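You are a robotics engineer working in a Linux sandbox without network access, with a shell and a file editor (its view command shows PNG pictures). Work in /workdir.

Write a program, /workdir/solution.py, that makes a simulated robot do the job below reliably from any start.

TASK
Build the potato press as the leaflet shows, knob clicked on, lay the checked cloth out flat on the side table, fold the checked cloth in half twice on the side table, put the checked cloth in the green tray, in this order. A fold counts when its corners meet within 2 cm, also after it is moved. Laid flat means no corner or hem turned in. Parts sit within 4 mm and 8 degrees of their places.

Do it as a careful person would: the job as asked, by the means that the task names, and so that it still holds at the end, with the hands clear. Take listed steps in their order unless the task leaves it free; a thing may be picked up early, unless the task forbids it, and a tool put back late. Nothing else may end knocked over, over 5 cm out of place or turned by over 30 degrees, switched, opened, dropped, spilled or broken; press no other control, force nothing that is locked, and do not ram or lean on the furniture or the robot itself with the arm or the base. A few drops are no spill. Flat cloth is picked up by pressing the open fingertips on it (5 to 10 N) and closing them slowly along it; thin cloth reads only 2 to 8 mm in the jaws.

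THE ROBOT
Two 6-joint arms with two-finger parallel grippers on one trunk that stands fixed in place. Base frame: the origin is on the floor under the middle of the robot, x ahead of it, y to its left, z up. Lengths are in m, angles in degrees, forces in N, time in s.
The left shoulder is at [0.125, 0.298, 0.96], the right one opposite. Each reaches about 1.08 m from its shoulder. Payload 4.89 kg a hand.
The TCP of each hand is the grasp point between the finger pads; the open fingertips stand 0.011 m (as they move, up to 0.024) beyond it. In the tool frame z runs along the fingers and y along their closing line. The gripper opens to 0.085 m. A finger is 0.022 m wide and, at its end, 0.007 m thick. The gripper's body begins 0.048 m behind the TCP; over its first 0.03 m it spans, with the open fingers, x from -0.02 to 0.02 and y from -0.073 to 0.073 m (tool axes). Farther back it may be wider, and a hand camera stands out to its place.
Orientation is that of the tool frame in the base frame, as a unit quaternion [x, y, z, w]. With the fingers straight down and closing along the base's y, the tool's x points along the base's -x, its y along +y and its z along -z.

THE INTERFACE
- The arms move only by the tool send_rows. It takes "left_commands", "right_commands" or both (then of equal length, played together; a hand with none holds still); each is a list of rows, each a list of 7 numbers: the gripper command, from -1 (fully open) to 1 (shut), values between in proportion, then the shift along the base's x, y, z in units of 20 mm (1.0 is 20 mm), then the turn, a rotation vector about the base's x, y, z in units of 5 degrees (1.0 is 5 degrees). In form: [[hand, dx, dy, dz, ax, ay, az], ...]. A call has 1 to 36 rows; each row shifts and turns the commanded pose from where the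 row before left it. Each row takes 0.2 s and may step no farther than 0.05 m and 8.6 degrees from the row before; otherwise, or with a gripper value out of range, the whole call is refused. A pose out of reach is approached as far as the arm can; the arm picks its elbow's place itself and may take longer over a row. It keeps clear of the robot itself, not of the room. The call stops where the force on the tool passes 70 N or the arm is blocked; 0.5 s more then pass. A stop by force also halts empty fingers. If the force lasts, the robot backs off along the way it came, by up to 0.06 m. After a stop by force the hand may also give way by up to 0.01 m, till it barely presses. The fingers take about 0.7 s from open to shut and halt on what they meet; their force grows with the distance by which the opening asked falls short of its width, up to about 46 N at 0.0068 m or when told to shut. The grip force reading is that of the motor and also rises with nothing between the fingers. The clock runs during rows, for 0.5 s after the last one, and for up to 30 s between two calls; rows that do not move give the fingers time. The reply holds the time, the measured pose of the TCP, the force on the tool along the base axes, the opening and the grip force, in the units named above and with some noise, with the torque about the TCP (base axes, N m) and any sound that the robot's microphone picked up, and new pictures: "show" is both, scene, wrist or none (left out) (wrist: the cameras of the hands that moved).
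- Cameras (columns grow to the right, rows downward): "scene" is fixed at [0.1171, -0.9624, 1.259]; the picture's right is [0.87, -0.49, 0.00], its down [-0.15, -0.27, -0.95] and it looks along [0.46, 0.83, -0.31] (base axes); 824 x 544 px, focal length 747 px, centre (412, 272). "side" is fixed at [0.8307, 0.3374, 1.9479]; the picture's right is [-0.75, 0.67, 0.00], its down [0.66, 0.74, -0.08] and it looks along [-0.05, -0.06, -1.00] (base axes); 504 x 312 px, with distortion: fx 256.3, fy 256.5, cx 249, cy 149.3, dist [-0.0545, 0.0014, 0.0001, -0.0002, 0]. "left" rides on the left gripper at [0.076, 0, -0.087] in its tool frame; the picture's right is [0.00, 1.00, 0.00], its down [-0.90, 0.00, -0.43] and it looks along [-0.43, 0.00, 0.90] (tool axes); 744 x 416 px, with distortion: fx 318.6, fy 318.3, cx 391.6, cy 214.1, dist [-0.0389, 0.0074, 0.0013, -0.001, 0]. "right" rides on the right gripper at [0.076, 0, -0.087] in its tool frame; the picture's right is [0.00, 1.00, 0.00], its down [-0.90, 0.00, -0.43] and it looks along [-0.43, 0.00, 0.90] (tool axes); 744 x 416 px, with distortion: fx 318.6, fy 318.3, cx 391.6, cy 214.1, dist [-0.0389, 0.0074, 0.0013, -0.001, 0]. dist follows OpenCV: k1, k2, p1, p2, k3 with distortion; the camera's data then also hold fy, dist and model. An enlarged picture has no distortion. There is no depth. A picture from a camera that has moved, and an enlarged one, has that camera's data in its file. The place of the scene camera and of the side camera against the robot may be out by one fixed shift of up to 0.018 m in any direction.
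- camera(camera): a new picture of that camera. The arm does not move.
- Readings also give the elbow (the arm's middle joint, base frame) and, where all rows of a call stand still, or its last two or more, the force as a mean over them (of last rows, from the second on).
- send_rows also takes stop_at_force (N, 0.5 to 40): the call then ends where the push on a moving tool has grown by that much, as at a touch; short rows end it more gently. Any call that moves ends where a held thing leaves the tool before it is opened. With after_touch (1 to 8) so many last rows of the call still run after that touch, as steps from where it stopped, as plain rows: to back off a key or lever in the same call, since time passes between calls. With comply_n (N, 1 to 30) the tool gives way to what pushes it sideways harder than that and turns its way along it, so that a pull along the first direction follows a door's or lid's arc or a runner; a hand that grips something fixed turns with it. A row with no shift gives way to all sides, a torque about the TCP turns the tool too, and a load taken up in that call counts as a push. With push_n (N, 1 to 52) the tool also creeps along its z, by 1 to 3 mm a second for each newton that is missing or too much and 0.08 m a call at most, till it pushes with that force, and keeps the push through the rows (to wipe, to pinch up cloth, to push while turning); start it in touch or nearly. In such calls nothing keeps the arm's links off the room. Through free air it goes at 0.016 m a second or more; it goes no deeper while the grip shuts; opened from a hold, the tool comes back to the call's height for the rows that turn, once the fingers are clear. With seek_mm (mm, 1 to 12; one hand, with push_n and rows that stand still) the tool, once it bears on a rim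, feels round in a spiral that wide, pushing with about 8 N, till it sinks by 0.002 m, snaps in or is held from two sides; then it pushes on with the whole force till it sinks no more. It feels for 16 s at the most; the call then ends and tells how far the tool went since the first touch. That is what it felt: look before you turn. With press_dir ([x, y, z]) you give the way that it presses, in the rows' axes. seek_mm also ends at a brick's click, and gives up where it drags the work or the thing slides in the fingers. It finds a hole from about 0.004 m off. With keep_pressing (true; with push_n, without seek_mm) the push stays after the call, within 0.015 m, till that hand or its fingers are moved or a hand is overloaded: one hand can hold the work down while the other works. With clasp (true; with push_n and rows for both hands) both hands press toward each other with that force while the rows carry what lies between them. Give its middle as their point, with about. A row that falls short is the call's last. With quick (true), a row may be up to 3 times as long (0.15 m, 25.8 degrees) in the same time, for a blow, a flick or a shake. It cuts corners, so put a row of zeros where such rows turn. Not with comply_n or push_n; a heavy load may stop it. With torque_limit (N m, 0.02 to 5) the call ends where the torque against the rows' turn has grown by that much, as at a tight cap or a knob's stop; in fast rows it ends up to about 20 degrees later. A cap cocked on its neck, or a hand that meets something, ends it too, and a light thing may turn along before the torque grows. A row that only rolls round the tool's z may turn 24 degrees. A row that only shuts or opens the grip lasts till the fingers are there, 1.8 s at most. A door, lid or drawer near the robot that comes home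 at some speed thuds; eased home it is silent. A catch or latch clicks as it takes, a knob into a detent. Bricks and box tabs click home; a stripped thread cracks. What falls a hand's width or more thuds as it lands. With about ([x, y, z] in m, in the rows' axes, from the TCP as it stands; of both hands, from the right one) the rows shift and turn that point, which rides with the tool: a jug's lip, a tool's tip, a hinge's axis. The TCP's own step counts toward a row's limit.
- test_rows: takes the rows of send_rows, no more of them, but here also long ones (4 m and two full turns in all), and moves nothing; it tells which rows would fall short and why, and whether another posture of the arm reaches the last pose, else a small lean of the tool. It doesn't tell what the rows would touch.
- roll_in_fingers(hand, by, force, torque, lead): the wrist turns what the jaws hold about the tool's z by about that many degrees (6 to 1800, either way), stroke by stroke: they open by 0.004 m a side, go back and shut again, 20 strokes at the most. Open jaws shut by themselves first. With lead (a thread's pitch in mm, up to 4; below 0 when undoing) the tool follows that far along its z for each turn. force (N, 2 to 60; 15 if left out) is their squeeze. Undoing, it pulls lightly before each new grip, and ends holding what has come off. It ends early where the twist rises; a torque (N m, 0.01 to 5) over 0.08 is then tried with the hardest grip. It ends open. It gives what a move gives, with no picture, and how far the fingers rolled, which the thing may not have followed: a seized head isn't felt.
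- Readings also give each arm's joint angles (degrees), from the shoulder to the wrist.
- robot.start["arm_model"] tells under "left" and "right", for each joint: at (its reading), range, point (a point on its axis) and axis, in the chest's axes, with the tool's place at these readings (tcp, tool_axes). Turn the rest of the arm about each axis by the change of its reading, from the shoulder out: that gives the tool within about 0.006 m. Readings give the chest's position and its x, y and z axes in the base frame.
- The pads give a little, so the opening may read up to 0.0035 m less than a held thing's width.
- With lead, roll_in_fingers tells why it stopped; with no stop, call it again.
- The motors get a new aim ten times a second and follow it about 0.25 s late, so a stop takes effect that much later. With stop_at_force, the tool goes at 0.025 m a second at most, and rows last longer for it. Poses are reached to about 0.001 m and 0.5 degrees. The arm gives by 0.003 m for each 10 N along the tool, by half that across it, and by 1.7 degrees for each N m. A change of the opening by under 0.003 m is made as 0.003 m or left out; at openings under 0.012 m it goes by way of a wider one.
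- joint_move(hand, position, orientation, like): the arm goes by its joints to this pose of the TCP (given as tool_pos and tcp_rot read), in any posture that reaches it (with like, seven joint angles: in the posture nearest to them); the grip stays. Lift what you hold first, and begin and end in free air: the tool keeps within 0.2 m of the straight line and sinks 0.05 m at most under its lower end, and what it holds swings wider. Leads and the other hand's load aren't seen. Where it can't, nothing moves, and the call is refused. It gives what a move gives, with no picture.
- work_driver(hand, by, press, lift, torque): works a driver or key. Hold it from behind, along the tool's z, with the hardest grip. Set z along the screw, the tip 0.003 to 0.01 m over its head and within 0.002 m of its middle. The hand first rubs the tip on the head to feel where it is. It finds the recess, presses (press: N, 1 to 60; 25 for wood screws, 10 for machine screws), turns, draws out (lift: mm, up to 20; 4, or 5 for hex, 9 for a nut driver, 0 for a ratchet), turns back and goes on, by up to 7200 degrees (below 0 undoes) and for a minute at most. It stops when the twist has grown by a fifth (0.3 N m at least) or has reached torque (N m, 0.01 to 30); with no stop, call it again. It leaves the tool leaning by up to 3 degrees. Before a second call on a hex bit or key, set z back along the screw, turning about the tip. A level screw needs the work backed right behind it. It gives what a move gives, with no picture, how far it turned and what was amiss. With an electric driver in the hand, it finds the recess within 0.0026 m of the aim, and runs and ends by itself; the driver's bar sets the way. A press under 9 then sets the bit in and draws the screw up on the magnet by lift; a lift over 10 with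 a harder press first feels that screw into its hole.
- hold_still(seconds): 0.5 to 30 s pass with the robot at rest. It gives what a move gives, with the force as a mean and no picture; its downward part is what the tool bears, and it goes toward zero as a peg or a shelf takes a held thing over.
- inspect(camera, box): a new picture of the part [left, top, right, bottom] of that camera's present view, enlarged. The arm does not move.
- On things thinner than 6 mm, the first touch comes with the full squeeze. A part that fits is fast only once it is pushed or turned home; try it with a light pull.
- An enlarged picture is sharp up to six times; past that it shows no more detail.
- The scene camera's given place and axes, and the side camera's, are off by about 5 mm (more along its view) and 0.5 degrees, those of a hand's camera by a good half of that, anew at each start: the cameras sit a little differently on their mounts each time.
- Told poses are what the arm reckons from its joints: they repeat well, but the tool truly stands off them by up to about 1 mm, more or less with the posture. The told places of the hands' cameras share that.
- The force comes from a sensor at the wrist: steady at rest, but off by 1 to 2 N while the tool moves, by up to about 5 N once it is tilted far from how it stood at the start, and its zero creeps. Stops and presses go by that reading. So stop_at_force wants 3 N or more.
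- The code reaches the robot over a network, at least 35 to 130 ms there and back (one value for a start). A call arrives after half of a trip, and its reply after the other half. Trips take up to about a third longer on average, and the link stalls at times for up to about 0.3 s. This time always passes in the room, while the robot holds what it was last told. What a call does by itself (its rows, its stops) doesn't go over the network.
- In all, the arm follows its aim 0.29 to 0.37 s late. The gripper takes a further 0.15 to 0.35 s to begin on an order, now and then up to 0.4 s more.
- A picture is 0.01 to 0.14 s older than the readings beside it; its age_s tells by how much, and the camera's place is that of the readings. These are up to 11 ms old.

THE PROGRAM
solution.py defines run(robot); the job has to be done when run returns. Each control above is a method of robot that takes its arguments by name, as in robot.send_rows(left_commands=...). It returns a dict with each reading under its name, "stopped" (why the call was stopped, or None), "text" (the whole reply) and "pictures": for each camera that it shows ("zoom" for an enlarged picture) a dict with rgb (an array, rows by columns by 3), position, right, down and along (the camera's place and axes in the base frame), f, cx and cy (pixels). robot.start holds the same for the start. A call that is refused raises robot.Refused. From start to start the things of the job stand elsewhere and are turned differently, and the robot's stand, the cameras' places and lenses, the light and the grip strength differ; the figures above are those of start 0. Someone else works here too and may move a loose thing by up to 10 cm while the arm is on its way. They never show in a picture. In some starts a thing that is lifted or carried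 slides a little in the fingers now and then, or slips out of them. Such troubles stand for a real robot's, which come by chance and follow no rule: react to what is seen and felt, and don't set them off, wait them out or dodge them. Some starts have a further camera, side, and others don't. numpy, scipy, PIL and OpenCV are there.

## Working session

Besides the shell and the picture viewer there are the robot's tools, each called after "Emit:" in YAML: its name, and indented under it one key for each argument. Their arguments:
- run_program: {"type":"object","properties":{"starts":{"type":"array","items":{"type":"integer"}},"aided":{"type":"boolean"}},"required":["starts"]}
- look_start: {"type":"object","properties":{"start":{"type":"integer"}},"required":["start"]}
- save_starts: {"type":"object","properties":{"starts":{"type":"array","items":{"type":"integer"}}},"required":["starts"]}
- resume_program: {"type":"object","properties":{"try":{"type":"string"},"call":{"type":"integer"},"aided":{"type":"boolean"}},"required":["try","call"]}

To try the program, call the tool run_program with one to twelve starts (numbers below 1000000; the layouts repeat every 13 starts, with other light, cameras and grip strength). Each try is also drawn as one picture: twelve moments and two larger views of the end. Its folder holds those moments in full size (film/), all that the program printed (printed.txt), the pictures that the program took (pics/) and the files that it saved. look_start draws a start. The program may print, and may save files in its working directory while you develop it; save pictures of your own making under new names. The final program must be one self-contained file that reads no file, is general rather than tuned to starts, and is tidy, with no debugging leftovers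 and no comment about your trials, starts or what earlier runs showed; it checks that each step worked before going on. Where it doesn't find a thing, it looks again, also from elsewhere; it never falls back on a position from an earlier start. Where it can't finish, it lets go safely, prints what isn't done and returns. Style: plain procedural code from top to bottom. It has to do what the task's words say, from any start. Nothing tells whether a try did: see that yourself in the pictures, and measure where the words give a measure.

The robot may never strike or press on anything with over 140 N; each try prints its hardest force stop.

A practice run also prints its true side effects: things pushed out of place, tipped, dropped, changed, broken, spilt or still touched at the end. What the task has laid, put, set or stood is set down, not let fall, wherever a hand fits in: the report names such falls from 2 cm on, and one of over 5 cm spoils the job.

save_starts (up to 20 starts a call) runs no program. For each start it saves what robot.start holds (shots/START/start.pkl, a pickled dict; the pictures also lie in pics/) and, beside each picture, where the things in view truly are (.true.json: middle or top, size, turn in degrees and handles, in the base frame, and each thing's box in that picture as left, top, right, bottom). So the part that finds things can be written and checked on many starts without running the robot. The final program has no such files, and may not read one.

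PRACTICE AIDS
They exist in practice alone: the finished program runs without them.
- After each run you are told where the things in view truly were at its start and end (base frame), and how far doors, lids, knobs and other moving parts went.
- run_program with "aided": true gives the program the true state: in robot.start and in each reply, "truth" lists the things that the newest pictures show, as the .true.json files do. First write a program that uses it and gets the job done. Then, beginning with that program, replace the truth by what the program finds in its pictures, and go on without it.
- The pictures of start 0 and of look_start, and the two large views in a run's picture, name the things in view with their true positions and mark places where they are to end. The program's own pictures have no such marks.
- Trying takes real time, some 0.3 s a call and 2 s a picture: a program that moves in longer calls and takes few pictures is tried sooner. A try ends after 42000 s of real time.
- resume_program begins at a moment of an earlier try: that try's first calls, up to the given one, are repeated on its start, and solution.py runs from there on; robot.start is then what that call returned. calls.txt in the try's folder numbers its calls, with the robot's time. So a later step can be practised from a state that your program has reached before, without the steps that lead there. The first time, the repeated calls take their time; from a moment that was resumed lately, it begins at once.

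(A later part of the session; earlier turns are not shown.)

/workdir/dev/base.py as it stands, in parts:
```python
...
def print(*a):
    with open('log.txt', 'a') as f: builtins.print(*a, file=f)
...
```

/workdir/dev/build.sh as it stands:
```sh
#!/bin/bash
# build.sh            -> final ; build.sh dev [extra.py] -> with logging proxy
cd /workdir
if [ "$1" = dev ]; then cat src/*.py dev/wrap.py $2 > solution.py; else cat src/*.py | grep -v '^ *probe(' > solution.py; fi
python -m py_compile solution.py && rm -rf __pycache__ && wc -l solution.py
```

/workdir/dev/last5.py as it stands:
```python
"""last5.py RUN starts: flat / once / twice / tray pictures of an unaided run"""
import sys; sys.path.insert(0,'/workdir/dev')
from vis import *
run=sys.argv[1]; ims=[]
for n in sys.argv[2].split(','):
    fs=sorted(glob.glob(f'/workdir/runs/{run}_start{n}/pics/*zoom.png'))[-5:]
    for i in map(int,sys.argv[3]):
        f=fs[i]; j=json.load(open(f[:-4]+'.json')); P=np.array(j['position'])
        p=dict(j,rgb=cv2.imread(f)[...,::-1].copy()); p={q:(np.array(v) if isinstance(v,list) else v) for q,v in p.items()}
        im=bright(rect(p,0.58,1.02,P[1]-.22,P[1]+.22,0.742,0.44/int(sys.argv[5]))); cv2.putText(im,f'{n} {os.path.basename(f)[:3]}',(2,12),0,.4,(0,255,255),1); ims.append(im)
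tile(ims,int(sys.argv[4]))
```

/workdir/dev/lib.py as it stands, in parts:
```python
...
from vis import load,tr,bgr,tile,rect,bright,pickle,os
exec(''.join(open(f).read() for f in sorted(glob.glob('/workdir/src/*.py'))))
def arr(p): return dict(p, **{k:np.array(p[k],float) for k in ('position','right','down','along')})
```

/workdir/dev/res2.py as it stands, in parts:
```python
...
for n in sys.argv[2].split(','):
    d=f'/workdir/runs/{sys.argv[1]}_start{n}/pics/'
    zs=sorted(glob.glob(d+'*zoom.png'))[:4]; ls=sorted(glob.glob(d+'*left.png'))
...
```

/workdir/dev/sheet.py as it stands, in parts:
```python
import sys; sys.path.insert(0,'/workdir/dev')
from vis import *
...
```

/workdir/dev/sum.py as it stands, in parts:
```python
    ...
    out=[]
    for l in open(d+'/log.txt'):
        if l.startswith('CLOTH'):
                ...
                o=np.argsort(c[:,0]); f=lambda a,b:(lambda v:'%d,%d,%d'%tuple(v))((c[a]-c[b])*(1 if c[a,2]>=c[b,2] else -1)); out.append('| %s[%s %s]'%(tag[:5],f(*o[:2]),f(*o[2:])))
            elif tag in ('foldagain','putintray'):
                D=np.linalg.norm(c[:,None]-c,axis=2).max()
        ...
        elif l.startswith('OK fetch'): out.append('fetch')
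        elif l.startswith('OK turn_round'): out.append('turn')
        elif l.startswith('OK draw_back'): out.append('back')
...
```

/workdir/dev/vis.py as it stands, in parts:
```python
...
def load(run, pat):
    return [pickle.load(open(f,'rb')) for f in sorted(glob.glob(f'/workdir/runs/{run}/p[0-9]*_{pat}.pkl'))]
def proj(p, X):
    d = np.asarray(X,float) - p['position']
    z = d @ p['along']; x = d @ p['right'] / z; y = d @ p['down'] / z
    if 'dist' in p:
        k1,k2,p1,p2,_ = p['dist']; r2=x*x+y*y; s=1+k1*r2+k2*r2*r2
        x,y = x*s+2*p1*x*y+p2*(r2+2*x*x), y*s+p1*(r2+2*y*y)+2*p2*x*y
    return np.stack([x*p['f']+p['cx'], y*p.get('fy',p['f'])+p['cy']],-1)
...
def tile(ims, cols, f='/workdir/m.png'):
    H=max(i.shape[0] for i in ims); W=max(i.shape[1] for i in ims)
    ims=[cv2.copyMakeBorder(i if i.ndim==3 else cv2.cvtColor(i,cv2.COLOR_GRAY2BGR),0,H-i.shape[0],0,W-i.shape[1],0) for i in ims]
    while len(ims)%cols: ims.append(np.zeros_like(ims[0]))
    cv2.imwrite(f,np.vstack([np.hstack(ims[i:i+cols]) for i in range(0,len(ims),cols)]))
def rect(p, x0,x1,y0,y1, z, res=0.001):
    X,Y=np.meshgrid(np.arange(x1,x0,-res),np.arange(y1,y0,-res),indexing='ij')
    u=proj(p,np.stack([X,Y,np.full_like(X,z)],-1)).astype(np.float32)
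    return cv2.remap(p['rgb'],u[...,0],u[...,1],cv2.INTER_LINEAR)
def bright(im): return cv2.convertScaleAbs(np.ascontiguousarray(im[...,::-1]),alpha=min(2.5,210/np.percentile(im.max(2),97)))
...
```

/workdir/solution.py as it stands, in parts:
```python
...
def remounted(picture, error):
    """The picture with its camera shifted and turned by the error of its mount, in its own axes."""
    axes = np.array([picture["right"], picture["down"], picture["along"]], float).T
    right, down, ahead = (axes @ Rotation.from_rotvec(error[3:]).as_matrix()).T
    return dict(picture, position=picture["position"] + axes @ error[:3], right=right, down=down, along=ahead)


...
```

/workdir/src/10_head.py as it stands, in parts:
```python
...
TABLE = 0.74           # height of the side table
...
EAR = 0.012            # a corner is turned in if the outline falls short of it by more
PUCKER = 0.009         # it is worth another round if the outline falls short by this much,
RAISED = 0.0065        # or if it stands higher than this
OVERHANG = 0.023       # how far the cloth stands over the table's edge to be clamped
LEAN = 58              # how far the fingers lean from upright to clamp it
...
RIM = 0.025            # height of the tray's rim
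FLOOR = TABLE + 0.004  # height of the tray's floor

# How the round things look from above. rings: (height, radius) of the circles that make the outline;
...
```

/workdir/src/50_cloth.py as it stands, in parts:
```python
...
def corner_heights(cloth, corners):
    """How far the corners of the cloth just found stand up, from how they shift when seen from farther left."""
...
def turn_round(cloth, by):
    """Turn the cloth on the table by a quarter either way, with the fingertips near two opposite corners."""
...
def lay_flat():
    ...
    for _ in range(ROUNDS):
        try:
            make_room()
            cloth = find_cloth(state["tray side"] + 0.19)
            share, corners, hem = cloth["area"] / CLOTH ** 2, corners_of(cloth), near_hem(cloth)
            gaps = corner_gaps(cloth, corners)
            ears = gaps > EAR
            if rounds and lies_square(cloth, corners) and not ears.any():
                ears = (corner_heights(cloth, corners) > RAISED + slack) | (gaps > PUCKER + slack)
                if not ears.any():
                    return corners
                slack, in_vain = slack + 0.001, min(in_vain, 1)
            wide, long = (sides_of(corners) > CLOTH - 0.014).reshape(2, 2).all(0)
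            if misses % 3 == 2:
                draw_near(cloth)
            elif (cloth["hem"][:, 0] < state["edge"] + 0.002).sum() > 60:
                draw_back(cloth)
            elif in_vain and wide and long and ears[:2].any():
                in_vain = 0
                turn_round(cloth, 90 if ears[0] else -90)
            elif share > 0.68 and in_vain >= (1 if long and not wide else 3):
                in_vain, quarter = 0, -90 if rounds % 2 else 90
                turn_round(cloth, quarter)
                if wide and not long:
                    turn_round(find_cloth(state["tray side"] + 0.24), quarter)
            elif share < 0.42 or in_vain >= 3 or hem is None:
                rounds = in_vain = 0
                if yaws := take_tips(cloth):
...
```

```bash
cd /workdir && cat > dev/g42.py <<'E'
import numpy as np, itertools
C={180:[[0.808,0.004,0.75],[0.808,0.008,0.747],[0.809,0.009,0.745],[0.812,0.001,0.752]],
181:[[0.821,-0.062,0.745],[0.825,-0.054,0.745],[0.82,-0.061,0.751],[0.824,-0.058,0.746]],
182:[[0.801,-0.147,0.757],[0.804,-0.142,0.745],[0.8,-0.154,0.746],[0.806,-0.148,0.749]],
183:[[0.765,-0.143,0.75],[0.76,-0.132,0.747],[0.759,-0.132,0.745],[0.768,-0.133,0.748]],
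184:[[0.777,-0.109,0.745],[0.773,-0.115,0.745],[0.775,-0.106,0.749],[0.786,-0.11,0.766]],
185:[[0.81,-0.038,0.754],[0.807,-0.042,0.748],[0.807,-0.04,0.747],[0.817,-0.042,0.746]],
186:[[0.822,0.029,0.747],[0.826,0.029,0.747],[0.815,0.025,0.745],[0.829,0.032,0.745]],
187:[[0.825,-0.022,0.746],[0.837,-0.02,0.748],[0.833,-0.016,0.749],[0.829,-0.02,0.745]],
188:[[0.698,-0.067,0.749],[0.693,-0.071,0.747],[0.695,-0.066,0.745],[0.699,-0.069,0.751]],
189:[[0.78,0.017,0.75],[0.77,0.016,0.753],[0.774,0.023,0.745],[0.776,0.019,0.758]],
190:[[0.825,-0.064,0.748],[0.827,-0.056,0.747],[0.827,-0.051,0.745],[0.83,-0.062,0.748]],
191:[[0.764,0.005,0.752],[0.765,0.004,0.75],[0.766,0.007,0.745],[0.768,0.006,0.752]]}
for s,c in C.items():
    c=np.array(c); print(s,'3D %.1f plan %.1f'%tuple(1000*max(np.linalg.norm((a-b)[:k]) for a,b in itertools.combinations(c,2)) for k in (3,2)))
E
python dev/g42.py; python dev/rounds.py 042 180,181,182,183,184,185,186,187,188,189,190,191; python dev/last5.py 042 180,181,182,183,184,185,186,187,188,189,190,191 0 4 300
```

```text
180 3D 11.0 plan 8.5
181 3D 10.5 plan 8.9
182 3D 13.3 plan 12.6
183 3D 13.5 plan 12.5
184 3D 25.2 plan 13.9
185 3D 11.4 plan 10.2
186 3D 15.7 plan 15.7
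187 3D 12.3 plan 12.2
188 3D 7.8 plan 6.4
189 3D 13.7 plan 10.0
190 3D 13.5 plan 13.2
191 3D 7.5 plan 4.1
180 0.86 | 1.00 g[2,11,2,2] H[3,7,5,3] | 1.00 g[5,1,12,1] | 1.00 g[4,15,0,3] | 1.00 g[4,3,7,0] H[4,4,18,4] | 1.00 g[3,10,0,1] H[4,8,5,3] | 1.00 g[3,2,10,0] H[3,5,9,3] | 1.00 g[3,14,1,3] | 1.00 g[5,3,7,0] H[4,5,17,3] | 1.00 g[3,8,1,2] H[4,7,3,4]
181 0.92 | 0.93 g[17,32,7,31] | 0.93 | 0.94 g[14,30,8,34] | 0.66 | 0.76 | 0.76 | 0.77 | 0.92 | 1.03 g[8,4,2,1] H[4,4,4,2]
182 0.93 g[49,43,0,5] | 0.94 g[3,8,0,1] | 1.06 g[5,2,4,1] H[4,3,12,6] | 0.95 g[3,6,2,0] | 0.95 g[5,3,2,3] | 0.95 g[2,1,3,4] | 0.95 g[1,1,4,3] | 0.88 | 1.04 g[2,1,7,5] H[4,4,7,2]
183 1.00 g[5,9,32,9] | 1.03 g[6,9,1,1] H[3,4,4,4]
184 0.56 | 0.84 | 0.83 | 0.78 | 1.05 g[3,3,9,1] H[3,2,9,2] | 1.04 g[4,10,1,2] H[2,7,8,3]
185 0.81 | 0.81 | 0.81 | 1.01 g[4,3,3,1] H[4,2,4,3]
186 0.83 | 0.83 | 0.83 | 1.04 g[3,3,5,1] H[2,4,5,4]
187 0.85 | 1.03 g[2,6,0,3] H[5,4,4,9] | 1.03 g[5,3,0,1] H[2,5,5,5]
188 0.73 | 0.92 | 0.92 | 1.03 g[4,12,2,4] H[3,12,4,4] | 1.02 g[4,2,6,1] H[2,2,15,2] | 1.03 g[4,5,3,3] H[2,4,2,2] | 0.57 | 1.02 g[4,7,2,2] H[2,3,2,2]
189 0.64 | 0.64 | 0.59 | 0.56 | 0.65 | 1.01 g[5,10,3,10] H[2,10,2,3] | 1.00 g[13,7,6,4] | 1.03 g[2,9,4,6] H[4,10,2,9] | 1.02 g[7,1,5,5] H[5,3,8,3] | 1.02 g[6,9,1,6] H[3,7,3,5]
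190 1.00 g[7,1,6,3] | 1.01 g[5,8,1,3] H[3,5,3,3]
191 0.71 | 0.81 | 0.81 | 0.72 | 0.91 | 1.02 g[3,13,1,4] | 1.01 g[4,3,6,1] H[1,3,14,2] | 1.02 g[2,7,1,3] H[1,6,3,3]
```

View /workdir/m.png

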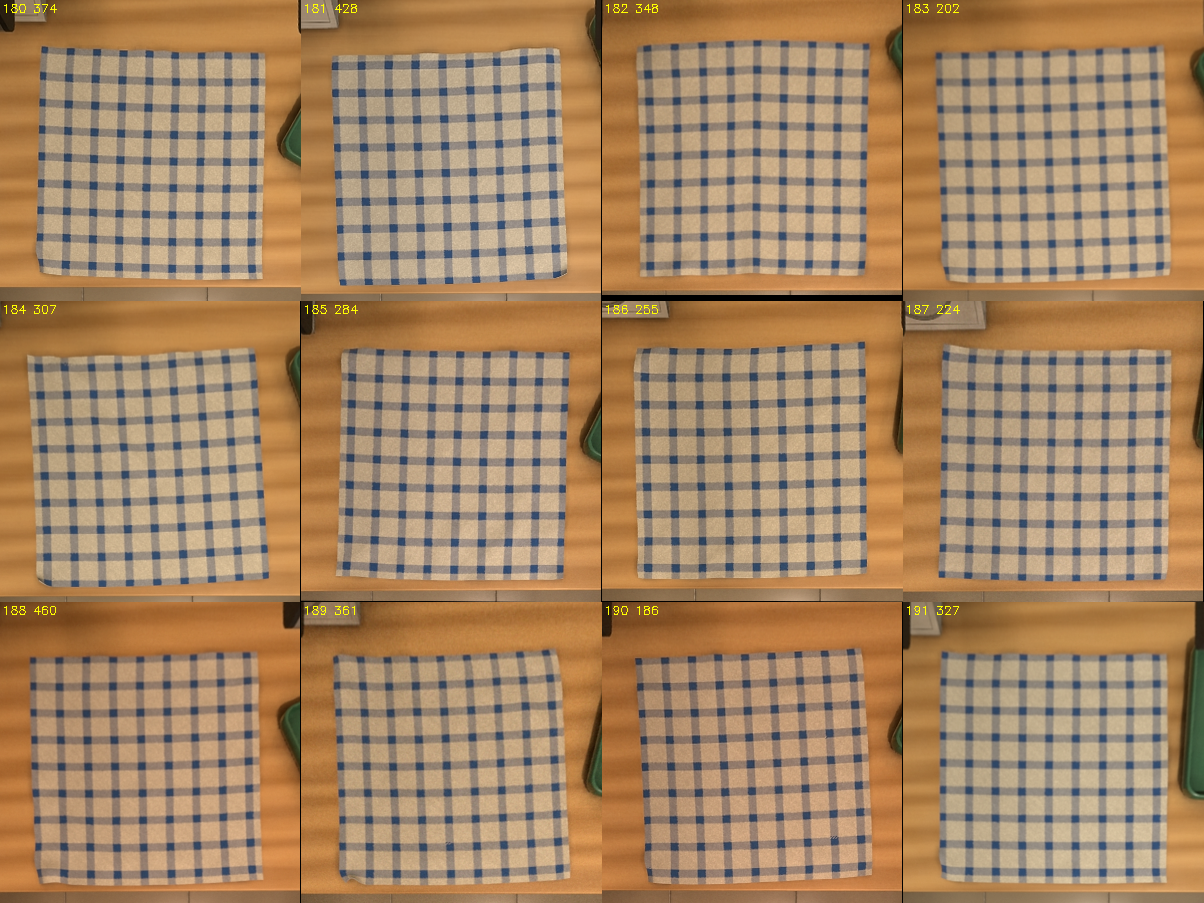

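```bash
cd /workdir && rm -rf dev/src_042 && cp -r src dev/src_042 && python - <<'E'
p='src/10_head.py'; s=open(p).read()
s=s.replace('''PUCKER = 0.009         # it is worth another round if the outline falls short by this much,
RAISED = 0.0065        # or if it stands higher than this
''','''PUCKER = 0.7           # by less, this share of that counts as its height
''')
s=s.replace('''FLOOR = TABLE + 0.004  # height of the tray's floor
''','''
# How high the corners of the flat cloth may stand: near right, which ends inside the folds; near left,
# which ends on top of them; far left and far right.
RAISED = np.array([0.013, 0.0055, 0.007, 0.007])
''')
open(p,'w').write(s)
p='src/50_cloth.py'; s=open(p).read()
s=s.replace('''ears = (corner_heights(cloth, corners) > RAISED + slack) | (gaps > PUCKER + slack)''','''ears = np.maximum(corner_heights(cloth, corners), PUCKER * gaps) > RAISED + slack''')
s=s.replace('''turn_round(cloth, 90 if ears[0] else -90)''','''turn_round(cloth, -90 if gaps[1] > EAR and not ears[0] else 90)''')
open(p,'w').write(s)
E
grep -n FLOOR src/*.py dev/wrap.py; printf '\n\nPROBES = {}\n' > dev/x_log.py; dev/build.sh dev dev/x_log.py && timeout 300 python dev/mock2.py 4 2>&1 | cut -c1-200
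```

```text
1394 solution.py
Done: build the press, lay the cloth flat, fold it twice, put it in the tray
4 calls 233 t 418 side 0.063  {}
```

Emit:
run_program:
  starts: [162,168,175,180,184,188,189,191,164,167]
  aided: true

```text
start 162: the program ran to its end; ended at 437 s after 240 calls; force stops 0; side effects: none; picture: runs/043_start162/film.png
truly, at the start (base frame, m): press beaker middle [0.797, 0.457, 0.777], turned -80.0 degrees; press sieve middle [0.877, 0.641, 0.775], turned -85.0 degrees; press plunger middle [0.697, 0.701, 0.789], turned 137.0 degrees; guide lid middle [0.657, 0.551, 0.751], turned -46.0 degrees; press knob middle [0.67, 0.332, 0.755], turned -8.0 degrees; checked cloth middle [0.827, 0.215, 0.76], its own corners [[0.733, 0.242, 0.746], [0.798, 0.165, 0.741], [0.935, 0.163, 0.741], [0.826, 0.347, 0.741]], 27% lying open; side table top [0.895, 0.25, 0.74], turned -90.0 degrees; cloth tray top [0.792, -0.116, 0.744], turned -65.0 degrees; green tray middle [0.792, -0.116, 0.752], turned -65.0 degrees
truly, at the end (base frame, m): press beaker middle [0.782, 0.609, 0.777], turned -83.0 degrees; press sieve middle [0.782, 0.608, 0.805], turned -122.0 degrees; press plunger middle [0.784, 0.607, 0.822], turned 99.0 degrees; guide lid middle [0.783, 0.607, 0.845], turned -88.0 degrees; press knob middle [0.784, 0.607, 0.873], turned -39.0 degrees; checked cloth middle [0.795, -0.107, 0.748], its own corners [[0.691, -0.073, 0.749], [0.686, -0.071, 0.748], [0.684, -0.07, 0.745], [0.694, -0.069, 0.75]], 27% lying open; side table top [0.895, 0.25, 0.74], turned -90.0 degrees; cloth tray top [0.792, -0.116, 0.744], turned -65.0 degrees; green tray middle [0.792, -0.116, 0.752], turned -65.0 degrees
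truly, parts that move: door lever turns from 0 (shut) to 40 (open) degrees: -0 at the start, -0 to -0 on the way, -0 at the end
Done: build the press, lay the cloth flat, fold it twice, put it in the tray

start 168: the program ran to its end; ended at 866 s after 452 calls; force stops 0; side effects: none; picture: runs/043_start168/film.png
truly, at the start (base frame, m): press beaker middle [0.874, 0.477, 0.777], turned -55.0 degrees; press sieve middle [0.862, 0.625, 0.775], turned -125.0 degrees; press plunger middle [0.718, 0.646, 0.789], turned -44.0 degrees; guide lid middle [0.717, 0.504, 0.751], turned -90.0 degrees; press knob middle [0.673, 0.352, 0.755], turned 111.0 degrees; checked cloth middle [0.818, 0.135, 0.766], its own corners [[0.751, 0.177, 0.748], [0.785, 0.082, 0.741], [0.913, 0.059, 0.744], [0.792, 0.207, 0.78]], 19% lying open; side table top [0.895, 0.2, 0.74], turned -90.0 degrees; cloth tray top [0.925, -0.111, 0.744], turned -69.0 degrees
truly, at the end (base frame, m): press beaker middle [0.85, 0.61, 0.777], turned -56.0 degrees; press sieve middle [0.851, 0.608, 0.805], turned -146.0 degrees; press plunger middle [0.851, 0.607, 0.822], turned -80.0 degrees; guide lid middle [0.85, 0.608, 0.845], turned -126.0 degrees; press knob middle [0.851, 0.607, 0.873], turned 74.0 degrees; checked cloth middle [0.925, -0.103, 0.748], its own corners [[0.82, -0.068, 0.746], [0.822, -0.063, 0.753], [0.82, -0.061, 0.746], [0.842, -0.07, 0.746]], 27% lying open; side table top [0.895, 0.2, 0.74], turned -90.0 degrees; cloth tray top [0.925, -0.111, 0.744], turned -69.0 degrees
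truly, parts that move: door lever turns from 0 (shut) to 40 (open) degrees: -0 at the start, -0 to -0 on the way, -0 at the end
Done: build the press, lay the cloth flat, fold it twice, put it in the tray

start 175: the program ran to its end; ended at 436 s after 240 calls; force stops 0; side effects: none; picture: runs/043_start175/film.png
truly, at the start (base frame, m): press beaker middle [0.797, 0.457, 0.777], turned -80.0 degrees; press sieve middle [0.877, 0.641, 0.775], turned -85.0 degrees; press plunger middle [0.697, 0.701, 0.789], turned 137.0 degrees; guide lid middle [0.657, 0.551, 0.751], turned -46.0 degrees; press knob middle [0.67, 0.332, 0.755], turned -8.0 degrees; checked cloth middle [0.827, 0.215, 0.76], its own corners [[0.733, 0.242, 0.746], [0.798, 0.165, 0.741], [0.935, 0.163, 0.741], [0.826, 0.347, 0.741]], 27% lying open; side table top [0.895, 0.25, 0.74], turned -90.0 degrees; cloth tray top [0.792, -0.116, 0.744], turned -65.0 degrees; green tray middle [0.792, -0.116, 0.752], turned -65.0 degrees
truly, at the end (base frame, m): press beaker middle [0.784, 0.608, 0.777], turned -79.0 degrees; press sieve middle [0.783, 0.607, 0.805], turned -118.0 degrees; press plunger middle [0.784, 0.607, 0.822], turned 104.0 degrees; guide lid middle [0.783, 0.606, 0.845], turned -80.0 degrees; press knob middle [0.784, 0.607, 0.873], turned -42.0 degrees; checked cloth middle [0.795, -0.102, 0.748], its own corners [[0.689, -0.072, 0.749], [0.687, -0.07, 0.748], [0.685, -0.069, 0.745], [0.691, -0.07, 0.751]], 27% lying open; side table top [0.895, 0.25, 0.74], turned -90.0 degrees; cloth tray top [0.792, -0.116, 0.744], turned -65.0 degrees; green tray middle [0.792, -0.116, 0.752], turned -65.0 degrees
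truly, parts that move: door lever turns from 0 (shut) to 40 (open) degrees: -0 at the start, -0 to -0 on the way, -0 at the end
Done: build the press, lay the cloth flat, fold it twice, put it in the tray

start 180: the program ran to its end; ended at 472 s after 256 calls; force stops 0; side effects: none; picture: runs/043_start180/film.png
truly, at the start (base frame, m): press beaker middle [0.678, 0.304, 0.777], turned 115.0 degrees; press sieve middle [0.896, 0.579, 0.775], turned 109.0 degrees; press plunger middle [0.685, 0.686, 0.789], turned -166.0 degrees; guide lid middle [0.745, 0.504, 0.751], turned -92.0 degrees; press knob middle [0.765, 0.403, 0.755], turned -91.0 degrees; checked cloth middle [0.868, 0.136, 0.762], its own corners [[0.776, 0.176, 0.741], [0.844, 0.078, 0.741], [0.947, 0.069, 0.741], [0.885, 0.293, 0.741]], 30% lying open; side table top [0.895, 0.2, 0.74], turned -90.0 degrees; cloth tray top [0.838, -0.102, 0.744], turned -120.0 degrees; green tray middle [0.838, -0.102, 0.752], turned -120.0 degrees
truly, at the end (base frame, m): press beaker middle [0.734, 0.628, 0.777], turned 115.0 degrees; press sieve middle [0.733, 0.626, 0.805], turned 74.0 degrees; press plunger middle [0.733, 0.625, 0.822], turned 160.0 degrees; guide lid middle [0.734, 0.625, 0.845], turned -96.0 degrees; press knob middle [0.733, 0.625, 0.873], turned -80.0 degrees; checked cloth middle [0.842, -0.097, 0.748], its own corners [[0.803, 0.012, 0.745], [0.812, 0.011, 0.745], [0.802, 0.007, 0.751], [0.799, 0.002, 0.751]], 28% lying open; side table top [0.895, 0.2, 0.74], turned -90.0 degrees; cloth tray top [0.837, -0.102, 0.744], turned -120.0 degrees; green tray middle [0.837, -0.102, 0.752], turned -120.0 degrees
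truly, parts that move: door lever turns from 0 (shut) to 40 (open) degrees: -0 at the start, -0 to -0 on the way, -0 at the end
Done: build the press, lay the cloth flat, fold it twice, put it in the tray

start 184: the program ran to its end; ended at 575 s after 300 calls; force stops 0; side effects: none; picture: runs/043_start184/film.png
truly, at the start (base frame, m): press beaker middle [0.781, 0.367, 0.777], turned -83.0 degrees; press sieve middle [0.876, 0.505, 0.775], turned -29.0 degrees; press plunger middle [0.739, 0.72, 0.789], turned -128.0 degrees; guide lid middle [0.718, 0.555, 0.751], turned -119.0 degrees; press knob middle [0.642, 0.39, 0.755], turned -62.0 degrees; checked cloth middle [0.922, 0.186, 0.76], its own corners [[0.837, 0.208, 0.761], [0.894, 0.136, 0.741], [1.01, 0.121, 0.741], [0.974, 0.35, 0.741]], 29% lying open; side table top [0.895, 0.2, 0.74], turned -90.0 degrees; cloth tray top [0.865, -0.165, 0.744], turned -71.0 degrees; door lever middle [0.489, 0.972, 1.021], turned to -0.0 degrees (shut 0.0, open 40.0)
truly, at the end (base frame, m): press beaker middle [0.785, 0.555, 0.777], turned -83.0 degrees; press sieve middle [0.785, 0.554, 0.805], turned -69.0 degrees; press plunger middle [0.786, 0.555, 0.822], turned -162.0 degrees; guide lid middle [0.785, 0.555, 0.845], turned -154.0 degrees; press knob middle [0.786, 0.555, 0.873], turned -96.0 degrees; checked cloth middle [0.868, -0.153, 0.748], its own corners [[0.763, -0.109, 0.749], [0.764, -0.112, 0.748], [0.763, -0.111, 0.746], [0.768, -0.109, 0.745]], 26% lying open; side table top [0.895, 0.2, 0.74], turned -90.0 degrees; cloth tray top [0.865, -0.165, 0.744], turned -71.0 degrees; green tray middle [0.865, -0.165, 0.752], turned -71.0 degrees
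truly, parts that move: door lever turns from 0 (shut) to 40 (open) degrees: -0 at the start, -0 to -0 on the way, -0 at the end
Done: build the press, lay the cloth flat, fold it twice, put it in the tray

start 188: the program ran to its end; ended at 450 s after 240 calls; force stops 0; side effects: none; picture: runs/043_start188/film.png
truly, at the start (base frame, m): press beaker middle [0.797, 0.457, 0.777], turned -80.0 degrees; press sieve middle [0.877, 0.641, 0.775], turned -85.0 degrees; press plunger middle [0.697, 0.701, 0.789], turned 137.0 degrees; guide lid middle [0.657, 0.551, 0.751], turned -46.0 degrees; press knob middle [0.67, 0.332, 0.755], turned -8.0 degrees; checked cloth middle [0.827, 0.215, 0.76], its own corners [[0.733, 0.242, 0.746], [0.798, 0.165, 0.741], [0.935, 0.163, 0.741], [0.826, 0.347, 0.741]], 27% lying open; side table top [0.895, 0.25, 0.74], turned -90.0 degrees; cloth tray top [0.792, -0.116, 0.744], turned -65.0 degrees; green tray middle [0.792, -0.116, 0.752], turned -65.0 degrees
truly, at the end (base frame, m): press beaker middle [0.783, 0.609, 0.777], turned -78.0 degrees; press sieve middle [0.782, 0.607, 0.805], turned -118.0 degrees; press plunger middle [0.783, 0.606, 0.822], turned 104.0 degrees; guide lid middle [0.782, 0.606, 0.845], turned -80.0 degrees; press knob middle [0.783, 0.606, 0.873], turned -41.0 degrees; checked cloth middle [0.798, -0.111, 0.748], its own corners [[0.697, -0.068, 0.749], [0.693, -0.071, 0.748], [0.694, -0.066, 0.745], [0.699, -0.069, 0.751]], 27% lying open; side table top [0.895, 0.25, 0.74], turned -90.0 degrees; cloth tray top [0.792, -0.116, 0.744], turned -65.0 degrees; green tray middle [0.792, -0.116, 0.752], turned -65.0 degrees
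truly, parts that move: door lever turns from 0 (shut) to 40 (open) degrees: -0 at the start, -0 to -0 on the way, -0 at the end
Done: build the press, lay the cloth flat, fold it twice, put it in the tray

start 189: the program ran to its end; ended at 574 s after 315 calls; force stops 0; side effects: none; picture: runs/043_start189/film.png
truly, at the start (base frame, m): press beaker middle [0.867, 0.447, 0.777], turned -80.0 degrees; press sieve middle [0.904, 0.587, 0.775], turned -84.0 degrees; press plunger middle [0.79, 0.657, 0.789], turned -11.0 degrees; guide lid middle [0.74, 0.393, 0.751], turned 11.0 degrees; press knob middle [0.657, 0.511, 0.755], turned 64.0 degrees; checked cloth middle [0.847, 0.15, 0.765], its own corners [[0.778, 0.184, 0.741], [0.834, 0.091, 0.741], [0.926, 0.085, 0.741], [0.846, 0.266, 0.764]], 18% lying open; side table top [0.895, 0.2, 0.74], turned -90.0 degrees; cloth tray top [0.826, -0.07, 0.744], turned -104.0 degrees; green tray middle [0.826, -0.07, 0.752], turned -104.0 degrees
truly, at the end (base frame, m): press beaker middle [0.832, 0.644, 0.777], turned -79.0 degrees; press sieve middle [0.832, 0.643, 0.805], turned -90.0 degrees; press plunger middle [0.833, 0.642, 0.822], turned -45.0 degrees; guide lid middle [0.832, 0.642, 0.845], turned -67.0 degrees; press knob middle [0.833, 0.642, 0.873], turned 36.0 degrees; checked cloth middle [0.828, -0.071, 0.748], its own corners [[0.774, 0.028, 0.745], [0.771, 0.026, 0.749], [0.776, 0.027, 0.749], [0.78, 0.028, 0.75]], 27% lying open; side table top [0.895, 0.2, 0.74], turned -90.0 degrees; cloth tray top [0.824, -0.07, 0.744], turned -104.0 degrees; green tray middle [0.824, -0.07, 0.752], turned -104.0 degrees
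truly, parts that move: door lever turns from 0 (shut) to 40 (open) degrees: -0 at the start, -0 to -0 on the way, -0 at the end
Done: build the press, lay the cloth flat, fold it twice, put it in the tray

start 191: the program ran to its end; ended at 654 s after 350 calls; force stops 0; side effects: none; picture: runs/043_start191/film.png
truly, at the start (base frame, m): press beaker middle [0.878, 0.494, 0.777], turned -58.0 degrees; press sieve middle [0.882, 0.663, 0.775], turned -1.0 degrees; press plunger middle [0.745, 0.585, 0.789], turned -90.0 degrees; guide lid middle [0.708, 0.346, 0.751], turned 179.0 degrees; press knob middle [0.666, 0.676, 0.755], turned -113.0 degrees; checked cloth middle [0.828, 0.141, 0.762], its own corners [[0.738, 0.175, 0.748], [0.795, 0.091, 0.741], [0.908, 0.054, 0.741], [0.908, 0.291, 0.741]], 31% lying open; side table top [0.895, 0.2, 0.74], turned -90.0 degrees; cloth tray top [0.839, -0.081, 0.744], turned -94.0 degrees; green tray middle [0.839, -0.081, 0.752], turned -94.0 degrees
truly, at the end (base frame, m): press beaker middle [0.856, 0.617, 0.777], turned -57.0 degrees; press sieve middle [0.857, 0.615, 0.805], turned -50.0 degrees; press plunger middle [0.857, 0.615, 0.822], turned -168.0 degrees; guide lid middle [0.857, 0.615, 0.845], turned 145.0 degrees; press knob middle [0.857, 0.615, 0.873], turned -145.0 degrees; checked cloth middle [0.844, -0.073, 0.748], its own corners [[0.765, 0.006, 0.75], [0.765, 0.007, 0.749], [0.766, 0.007, 0.745], [0.771, 0.006, 0.755]], 26% lying open; side table top [0.895, 0.2, 0.74], turned -90.0 degrees; cloth tray top [0.839, -0.081, 0.744], turned -94.0 degrees
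truly, parts that move: door lever turns from 0 (shut) to 40 (open) degrees: -0 at the start, -0 to -0 on the way, -0 at the end
Done: build the press, lay the cloth flat, fold it twice, put it in the tray

start 164: the program ran to its end; ended at 438 s after 242 calls; force stops 0; side effects: none; picture: runs/043_start164/film.png
truly, at the start (base frame, m): press beaker middle [0.9, 0.45, 0.777], turned -45.0 degrees; press sieve middle [0.899, 0.63, 0.775], turned -164.0 degrees; press plunger middle [0.696, 0.642, 0.789], turned 173.0 degrees; guide lid middle [0.69, 0.422, 0.751], turned 70.0 degrees; press knob middle [0.789, 0.468, 0.755], turned 10.0 degrees; checked cloth middle [0.862, 0.168, 0.761], its own corners [[0.777, 0.213, 0.752], [0.827, 0.123, 0.741], [0.923, 0.07, 0.741], [0.964, 0.298, 0.741]], 30% lying open; side table top [0.895, 0.2, 0.74], turned -90.0 degrees; cloth tray top [0.858, -0.165, 0.744], turned -116.0 degrees
truly, at the end (base frame, m): press beaker middle [0.879, 0.565, 0.777], turned -43.0 degrees; press sieve middle [0.879, 0.564, 0.805], turned 163.0 degrees; press plunger middle [0.879, 0.565, 0.822], turned 140.0 degrees; guide lid middle [0.879, 0.564, 0.845], turned -24.0 degrees; press knob middle [0.879, 0.565, 0.873], turned -38.0 degrees; checked cloth middle [0.864, -0.157, 0.748], its own corners [[0.82, -0.054, 0.747], [0.832, -0.052, 0.745], [0.822, -0.055, 0.764], [0.83, -0.073, 0.756]], 27% lying open; side table top [0.895, 0.2, 0.74], turned -90.0 degrees; cloth tray top [0.857, -0.165, 0.744], turned -116.0 degrees; green tray middle [0.857, -0.165, 0.752], turned -116.0 degrees
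truly, parts that move: door lever turns from 0 (shut) to 40 (open) degrees: -0 at the start, -0 to -0 on the way, -0 at the end
Done: build the press, lay the cloth flat, fold it twice, put it in the tray

start 167: the program ran to its end; ended at 475 s after 256 calls; force stops 0; side effects: none; picture: runs/043_start167/film.png
truly, at the start (base frame, m): press beaker middle [0.678, 0.304, 0.777], turned 115.0 degrees; press sieve middle [0.896, 0.579, 0.775], turned 109.0 degrees; press plunger middle [0.685, 0.686, 0.789], turned -166.0 degrees; guide lid middle [0.745, 0.504, 0.751], turned -92.0 degrees; press knob middle [0.765, 0.403, 0.755], turned -91.0 degrees; checked cloth middle [0.868, 0.136, 0.762], its own corners [[0.776, 0.176, 0.741], [0.844, 0.078, 0.741], [0.947, 0.069, 0.741], [0.885, 0.293, 0.741]], 30% lying open; side table top [0.895, 0.2, 0.74], turned -90.0 degrees; cloth tray top [0.838, -0.102, 0.744], turned -120.0 degrees; green tray middle [0.838, -0.102, 0.752], turned -120.0 degrees
truly, at the end (base frame, m): press beaker middle [0.734, 0.624, 0.777], turned 114.0 degrees; press sieve middle [0.734, 0.623, 0.805], turned 73.0 degrees; press plunger middle [0.735, 0.622, 0.822], turned 157.0 degrees; guide lid middle [0.735, 0.623, 0.845], turned -113.0 degrees; press knob middle [0.735, 0.622, 0.873], turned -82.0 degrees; checked cloth middle [0.848, -0.094, 0.748], its own corners [[0.806, 0.009, 0.745], [0.813, 0.009, 0.745], [0.806, 0.01, 0.757], [0.805, 0.007, 0.752]], 26% lying open; side table top [0.895, 0.2, 0.74], turned -90.0 degrees; cloth tray top [0.837, -0.102, 0.744], turned -120.0 degrees; green tray middle [0.837, -0.102, 0.752], turned -120.0 degrees
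truly, parts that move: door lever turns from 0 (shut) to 40 (open) degrees: -0 at the start, -0 to -0 on the way, -0 at the end
Done: build the press, lay the cloth flat, fold it twice, put it in the tray
```

```bash
cd /workdir && cp dev/solution_042.py solution.py; cat > dev/tail.py <<'E'
"""tail.py RUN: per look true corner heights (NR,NL,FL,FR), estimates, action; then true gaps after the folds"""
import sys,glob,json,numpy as np,itertools,re
for d in sorted(glob.glob(f'/workdir/runs/{sys.argv[1]}_start*')):
    out=[]; z=g=''
    for l in open(d+'/log.txt'):
        if l.startswith('CLOTH'):
            w=l.split(); C=np.array(json.loads(w[3]))
            if 'layflat' in w[1]:
                m=C[:,:2].mean(0); o=np.argsort((-np.arctan2(C[:,1]-m[1],C[:,0]-m[0])-np.pi/2)%(2*np.pi)); z='z%s'%C[o,2].tolist()
            elif 'foldagain' in w[1] or 'putintray' in w[1]:
                out.append('%s %.0f z%d'%(w[1][10:14],max(np.linalg.norm(a-b) for a,b in itertools.combinations(C,2)),C[:,2].max()))
        elif l.startswith('OK corner_gaps'): g='g%s'%[round(1000*v) for v in json.loads(l.split('[] ')[1])]
        elif l.startswith('OK corner_heights'): out.append(z+g+'H%s'%[round(1000*v) for v in json.loads(l.split('[] ')[1])])
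        elif l.startswith('OK turn_round'): out.append('T')
        elif l.startswith('OK take_corners'): out.append('r')
        elif l.startswith('OK take_tips'): out.append('t')
        elif l.startswith(('FAIL','CRASH')): out.append(l.strip()[:45])
    print(d[-3:],' '.join(out).replace(', ',','))
E
python dev/tail.py 043
```

```text
162 t t r z[1,1,2,4]g[4,5,1,2]H[4,4,2,3] fold 10 z6 puti 11 z10
164 t r z[1,1,1,4]g[6,8,1,4]H[3,5,3,3] T z[1,1,4,1]g[6,1,3,6]H[4,3,4,3] fold 26 z15 puti 24 z24
167 t t r z[1,1,5,3]g[4,8,0,3]H[4,4,3,2] T z[1,5,1,1]g[8,2,3,2]H[5,3,3,3] fold 15 z12 puti 14 z17
168 t t FAIL take_corners [] the cloth is not in the  r r T r r r T T r r z[2,3,1,1]g[2,3,1,5]H[2,3,3,4] fold 25 z9 puti 24 z13
175 t t r z[1,1,2,5]g[4,6,2,3]H[2,4,2,3] fold 9 z6 puti 9 z11
180 t t r z[1,1,1,4]g[3,8,1,3]H[3,7,3,3] T z[1,1,3,1]g[7,3,3,1]H[4,5,4,5] fold 14 z9 puti 17 z11
184 t t r T r r z[3,1,1,3]g[4,4,4,1]H[2,2,4,2] fold 6 z6 puti 6 z9
188 t t r z[1,1,1,4]g[3,6,3,3]H[2,4,4,4] fold 9 z7 puti 8 z11
189 FAIL put_on ['plunger'] the plunger is not in t t r T t r z[1,1,1,1]g[3,5,5,0]H[3,5,4,5] fold 7 z7 puti 9 z10
191 t r T r r z[8,1,3,7]g[6,5,11,0]H[5,4,7,5] r T z[1,1,14,4]g[6,4,7,3]H[4,2,10,2] r z[1,7,6,8]g[3,9,2,3]H[1,5,3,5] fold 10 z9 puti 11 z15
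```

```bash
cd /workdir && cp dev/src_042/*.py src/ && cmp solution.py dev/solution_042.py && for s in 168 164; do awk '/OK lay_flat/{f=1} f' runs/043_start$s/log.txt | grep -E "CLOTH|VALUE|sides_of|pinch/|FAIL" | cut -c1-150; grep CLOTH runs/043_start$s/log.txt | grep layflat | tail -1; done; cat > dev/z3.py <<'E'
import sys; sys.path.insert(0,'/workdir/dev')
from vis import *
exec(''.join(open(f).read() for f in sorted(glob.glob('/workdir/src/*.py'))))
ims=[]
for n in sys.argv[2].split(','):
    d=f'/workdir/runs/{sys.argv[1]}_start{n}/'
    for pat in ('findcloth-layflatZ','findcloth-foldonceZ','findcloth-foldagainZ'):
        p=pickle.load(open(sorted(glob.glob(d+'p*'+pat+'.pkl'))[-1],'rb')); p=remounted(p,p['mount']); P=p['position']
        h=.19 if 'again' not in pat else .11
        im=bright(rect(p,0.59,0.59+2*h,P[1]-h,P[1]+h,0.742,2*h/420)); cv2.putText(im,n,(2,12),0,.4,(0,255,255),1); ims.append(im)
tile(ims,3)
E
python dev/z3.py 043 168,164
```

```text
  725.3 #386 set_on_table/pinch/fold_once 6 l [927,228,746] F[-1,0,1] w50.2 r [622,224,745] F[0,0,0] w50.5  
  732.6 #387 set_fingers/pinch/fold_once 12 l [928,228,741] F[0,-1,6] w2.3 r [622,225,742] F[1,1,7] w2.3  
  733.7 #388 pinch/fold_once 2 l [928,228,757] F[-1,0,0] w2.3 r [622,224,758] F[0,0,-1] w2.3  
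  734.6 #389 set_fingers/pinch/fold_once 1 l [928,228,757] F[0,0,-1] w2.3 r [622,224,757] F[0,0,-1] w2.3  
CLOTH findcloth-foldonceZ 0.53 [[606,235,1],[609,241,5],[945,239,9],[927,218,7]]
OK sides_of [] [0.1694, 0.3431, 0.1695, 0.3392]
OK sides_of [] [0.1694, 0.3431, 0.1695, 0.3392]
VALUE f2top [620,-6]
CLOTH findcloth-foldagainZ 0.26 [[623,226,3],[626,231,9],[625,234,3],[643,216,3]]
OK sides_of [] [0.17, 0.1706, 0.1729, 0.1697]
CLOTH findcloth-putintrayZ 0.27 [[820,-68,6],[822,-63,13],[820,-61,6],[842,-70,6]]
OK sides_of [] [0.1717, 0.1783, 0.1742, 0.1764]
CLOTH findcloth-layflatZ 1.0 [[611,58,2],[609,392,3],[944,396,1],[946,65,1]]
  300.3 #176 set_on_table/pinch/fold_once 6 l [946,227,745] F[0,0,1] w50.0 r [639,228,744] F[0,0,1] w50.0  
  311.8 #177 set_fingers/pinch/fold_once 12 l [946,226,741] F[-1,0,7] w2.4 r [639,230,742] F[0,1,7] w2.4  
  312.9 #178 pinch/fold_once 2 l [945,227,757] F[0,-1,0] w2.4 r [638,229,758] F[0,0,0] w2.4  
  313.9 #179 set_fingers/pinch/fold_once 1 l [945,227,757] F[0,0,0] w2.4 r [638,229,758] F[0,0,0] w2.4  
CLOTH findcloth-foldonceZ 0.51 [[943,188,3],[940,196,6],[607,198,11],[624,179,6]]
OK sides_of [] [0.1707, 0.337, 0.1693, 0.3417]
OK sides_of [] [0.1707, 0.337, 0.1693, 0.3417]
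VALUE f2top [619,-9]
CLOTH findcloth-foldagainZ 0.27 [[621,179,2],[629,186,1],[620,182,15],[639,166,9]]
OK sides_of [] [0.1709, 0.1743, 0.172, 0.1717]
CLOTH findcloth-putintrayZ 0.27 [[820,-54,7],[832,-52,5],[822,-55,24],[830,-73,16]]
OK sides_of [] [0.1718, 0.1857, 0.1776, 0.1739]
CLOTH findcloth-layflatZ 1.0 [[957,60,1],[961,391,4],[628,396,1],[626,66,1]]
```

View /workdir/m.png

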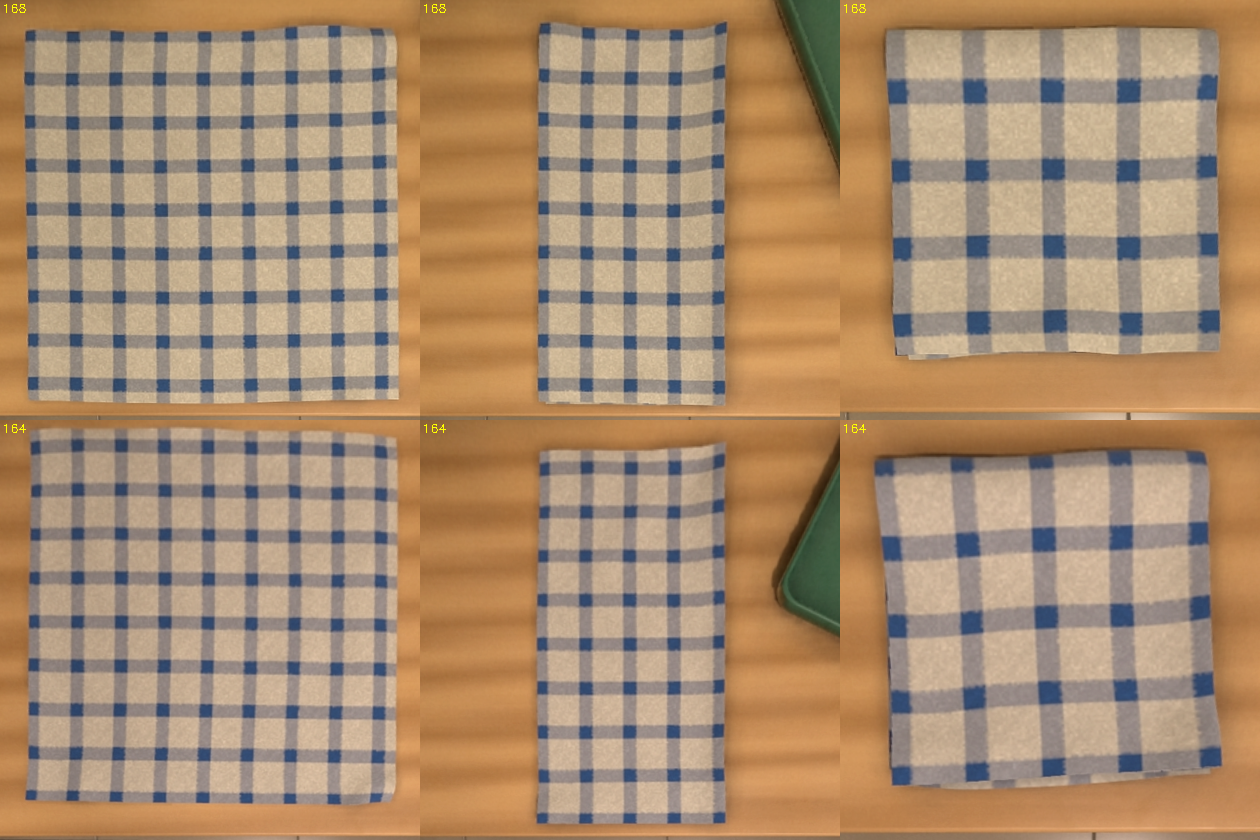

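```bash
cd /workdir && python - <<'E'
import glob,json,numpy as np,itertools
rows=[]
for d in sorted(glob.glob('runs/029_start*')+glob.glob('runs/028_start*')+glob.glob('runs/043_start*')+glob.glob('runs/03[78]_start*')):
    try: L=[l.split() for l in open(d+'/log.txt') if l.startswith('CLOTH')]
    except OSError: continue
    g=lambda k:[np.array(json.loads(w[3])) for w in L if k in w[1]]
    a,b,c=g('foldonce'),g('foldagain'),g('putintray')
    if not(a and b and c): continue
    a,b,c=a[-1],b[-1],c[-1]; o=np.argsort(a[:,0]); gap=lambda C:round(max(np.linalg.norm(p-q) for p,q in itertools.combinations(C,2)))
    rows.append((gap(c),gap(b),d[5:8]+'/'+d[-3:],int(a[o[:2],2].max()),int(a[o[2:],2].max()),int(b[:,2].max())))
print('final gap, gap after fold 2, try, strip near z, strip far z, top z after fold 2')
print('; '.join('%d %d %s n%d f%d t%d'%r for r in sorted(rows)))
E
```

```text
final gap, gap after fold 2, try, strip near z, strip far z, top z after fold 2
6 6 043/184 n2 f2 t6; 7 6 029/134 n1 f2 t6; 7 7 029/140 n2 f5 t6; 8 9 043/188 n3 f1 t7; 8 12 028/120 n6 f5 t9; 9 7 043/189 n3 f3 t7; 9 9 043/175 n2 f4 t6; 10 7 029/139 n3 f2 t8; 10 8 029/137 n2 f10 t5; 10 10 029/132 n1 f6 t4; 11 9 029/141 n3 f3 t6; 11 10 043/162 n2 f3 t6; 11 10 043/191 n9 f8 t9; 11 11 038/162 n2 f13 t5; 11 12 029/133 n3 f6 t7; 12 11 028/123 n10 f6 t8; 12 12 028/122 n6 f5 t8; 13 13 029/138 n2 f3 t5; 14 11 029/135 n3 f5 t6; 14 12 029/136 n2 f2 t5; 14 15 029/131 n13 f4 t11; 14 15 043/167 n21 f3 t12; 15 12 028/129 n2 f6 t10; 15 16 029/142 n20 f2 t15; 17 14 043/180 n13 f4 t9; 19 16 028/124 n3 f3 t9; 21 20 037/162 n16 f3 t17; 24 25 043/168 n5 f9 t9; 24 26 043/164 n11 f6 t15
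```

```bash
cd /workdir && sed -i '/^FLOOR = /d' src/10_head.py && dev/build.sh && diff solution.py dev/solution_042.py; cp solution.py dev/solution_044.py
```

```text
1298 solution.py
26a27
> FLOOR = TABLE + 0.004  # height of the tray's floor
```

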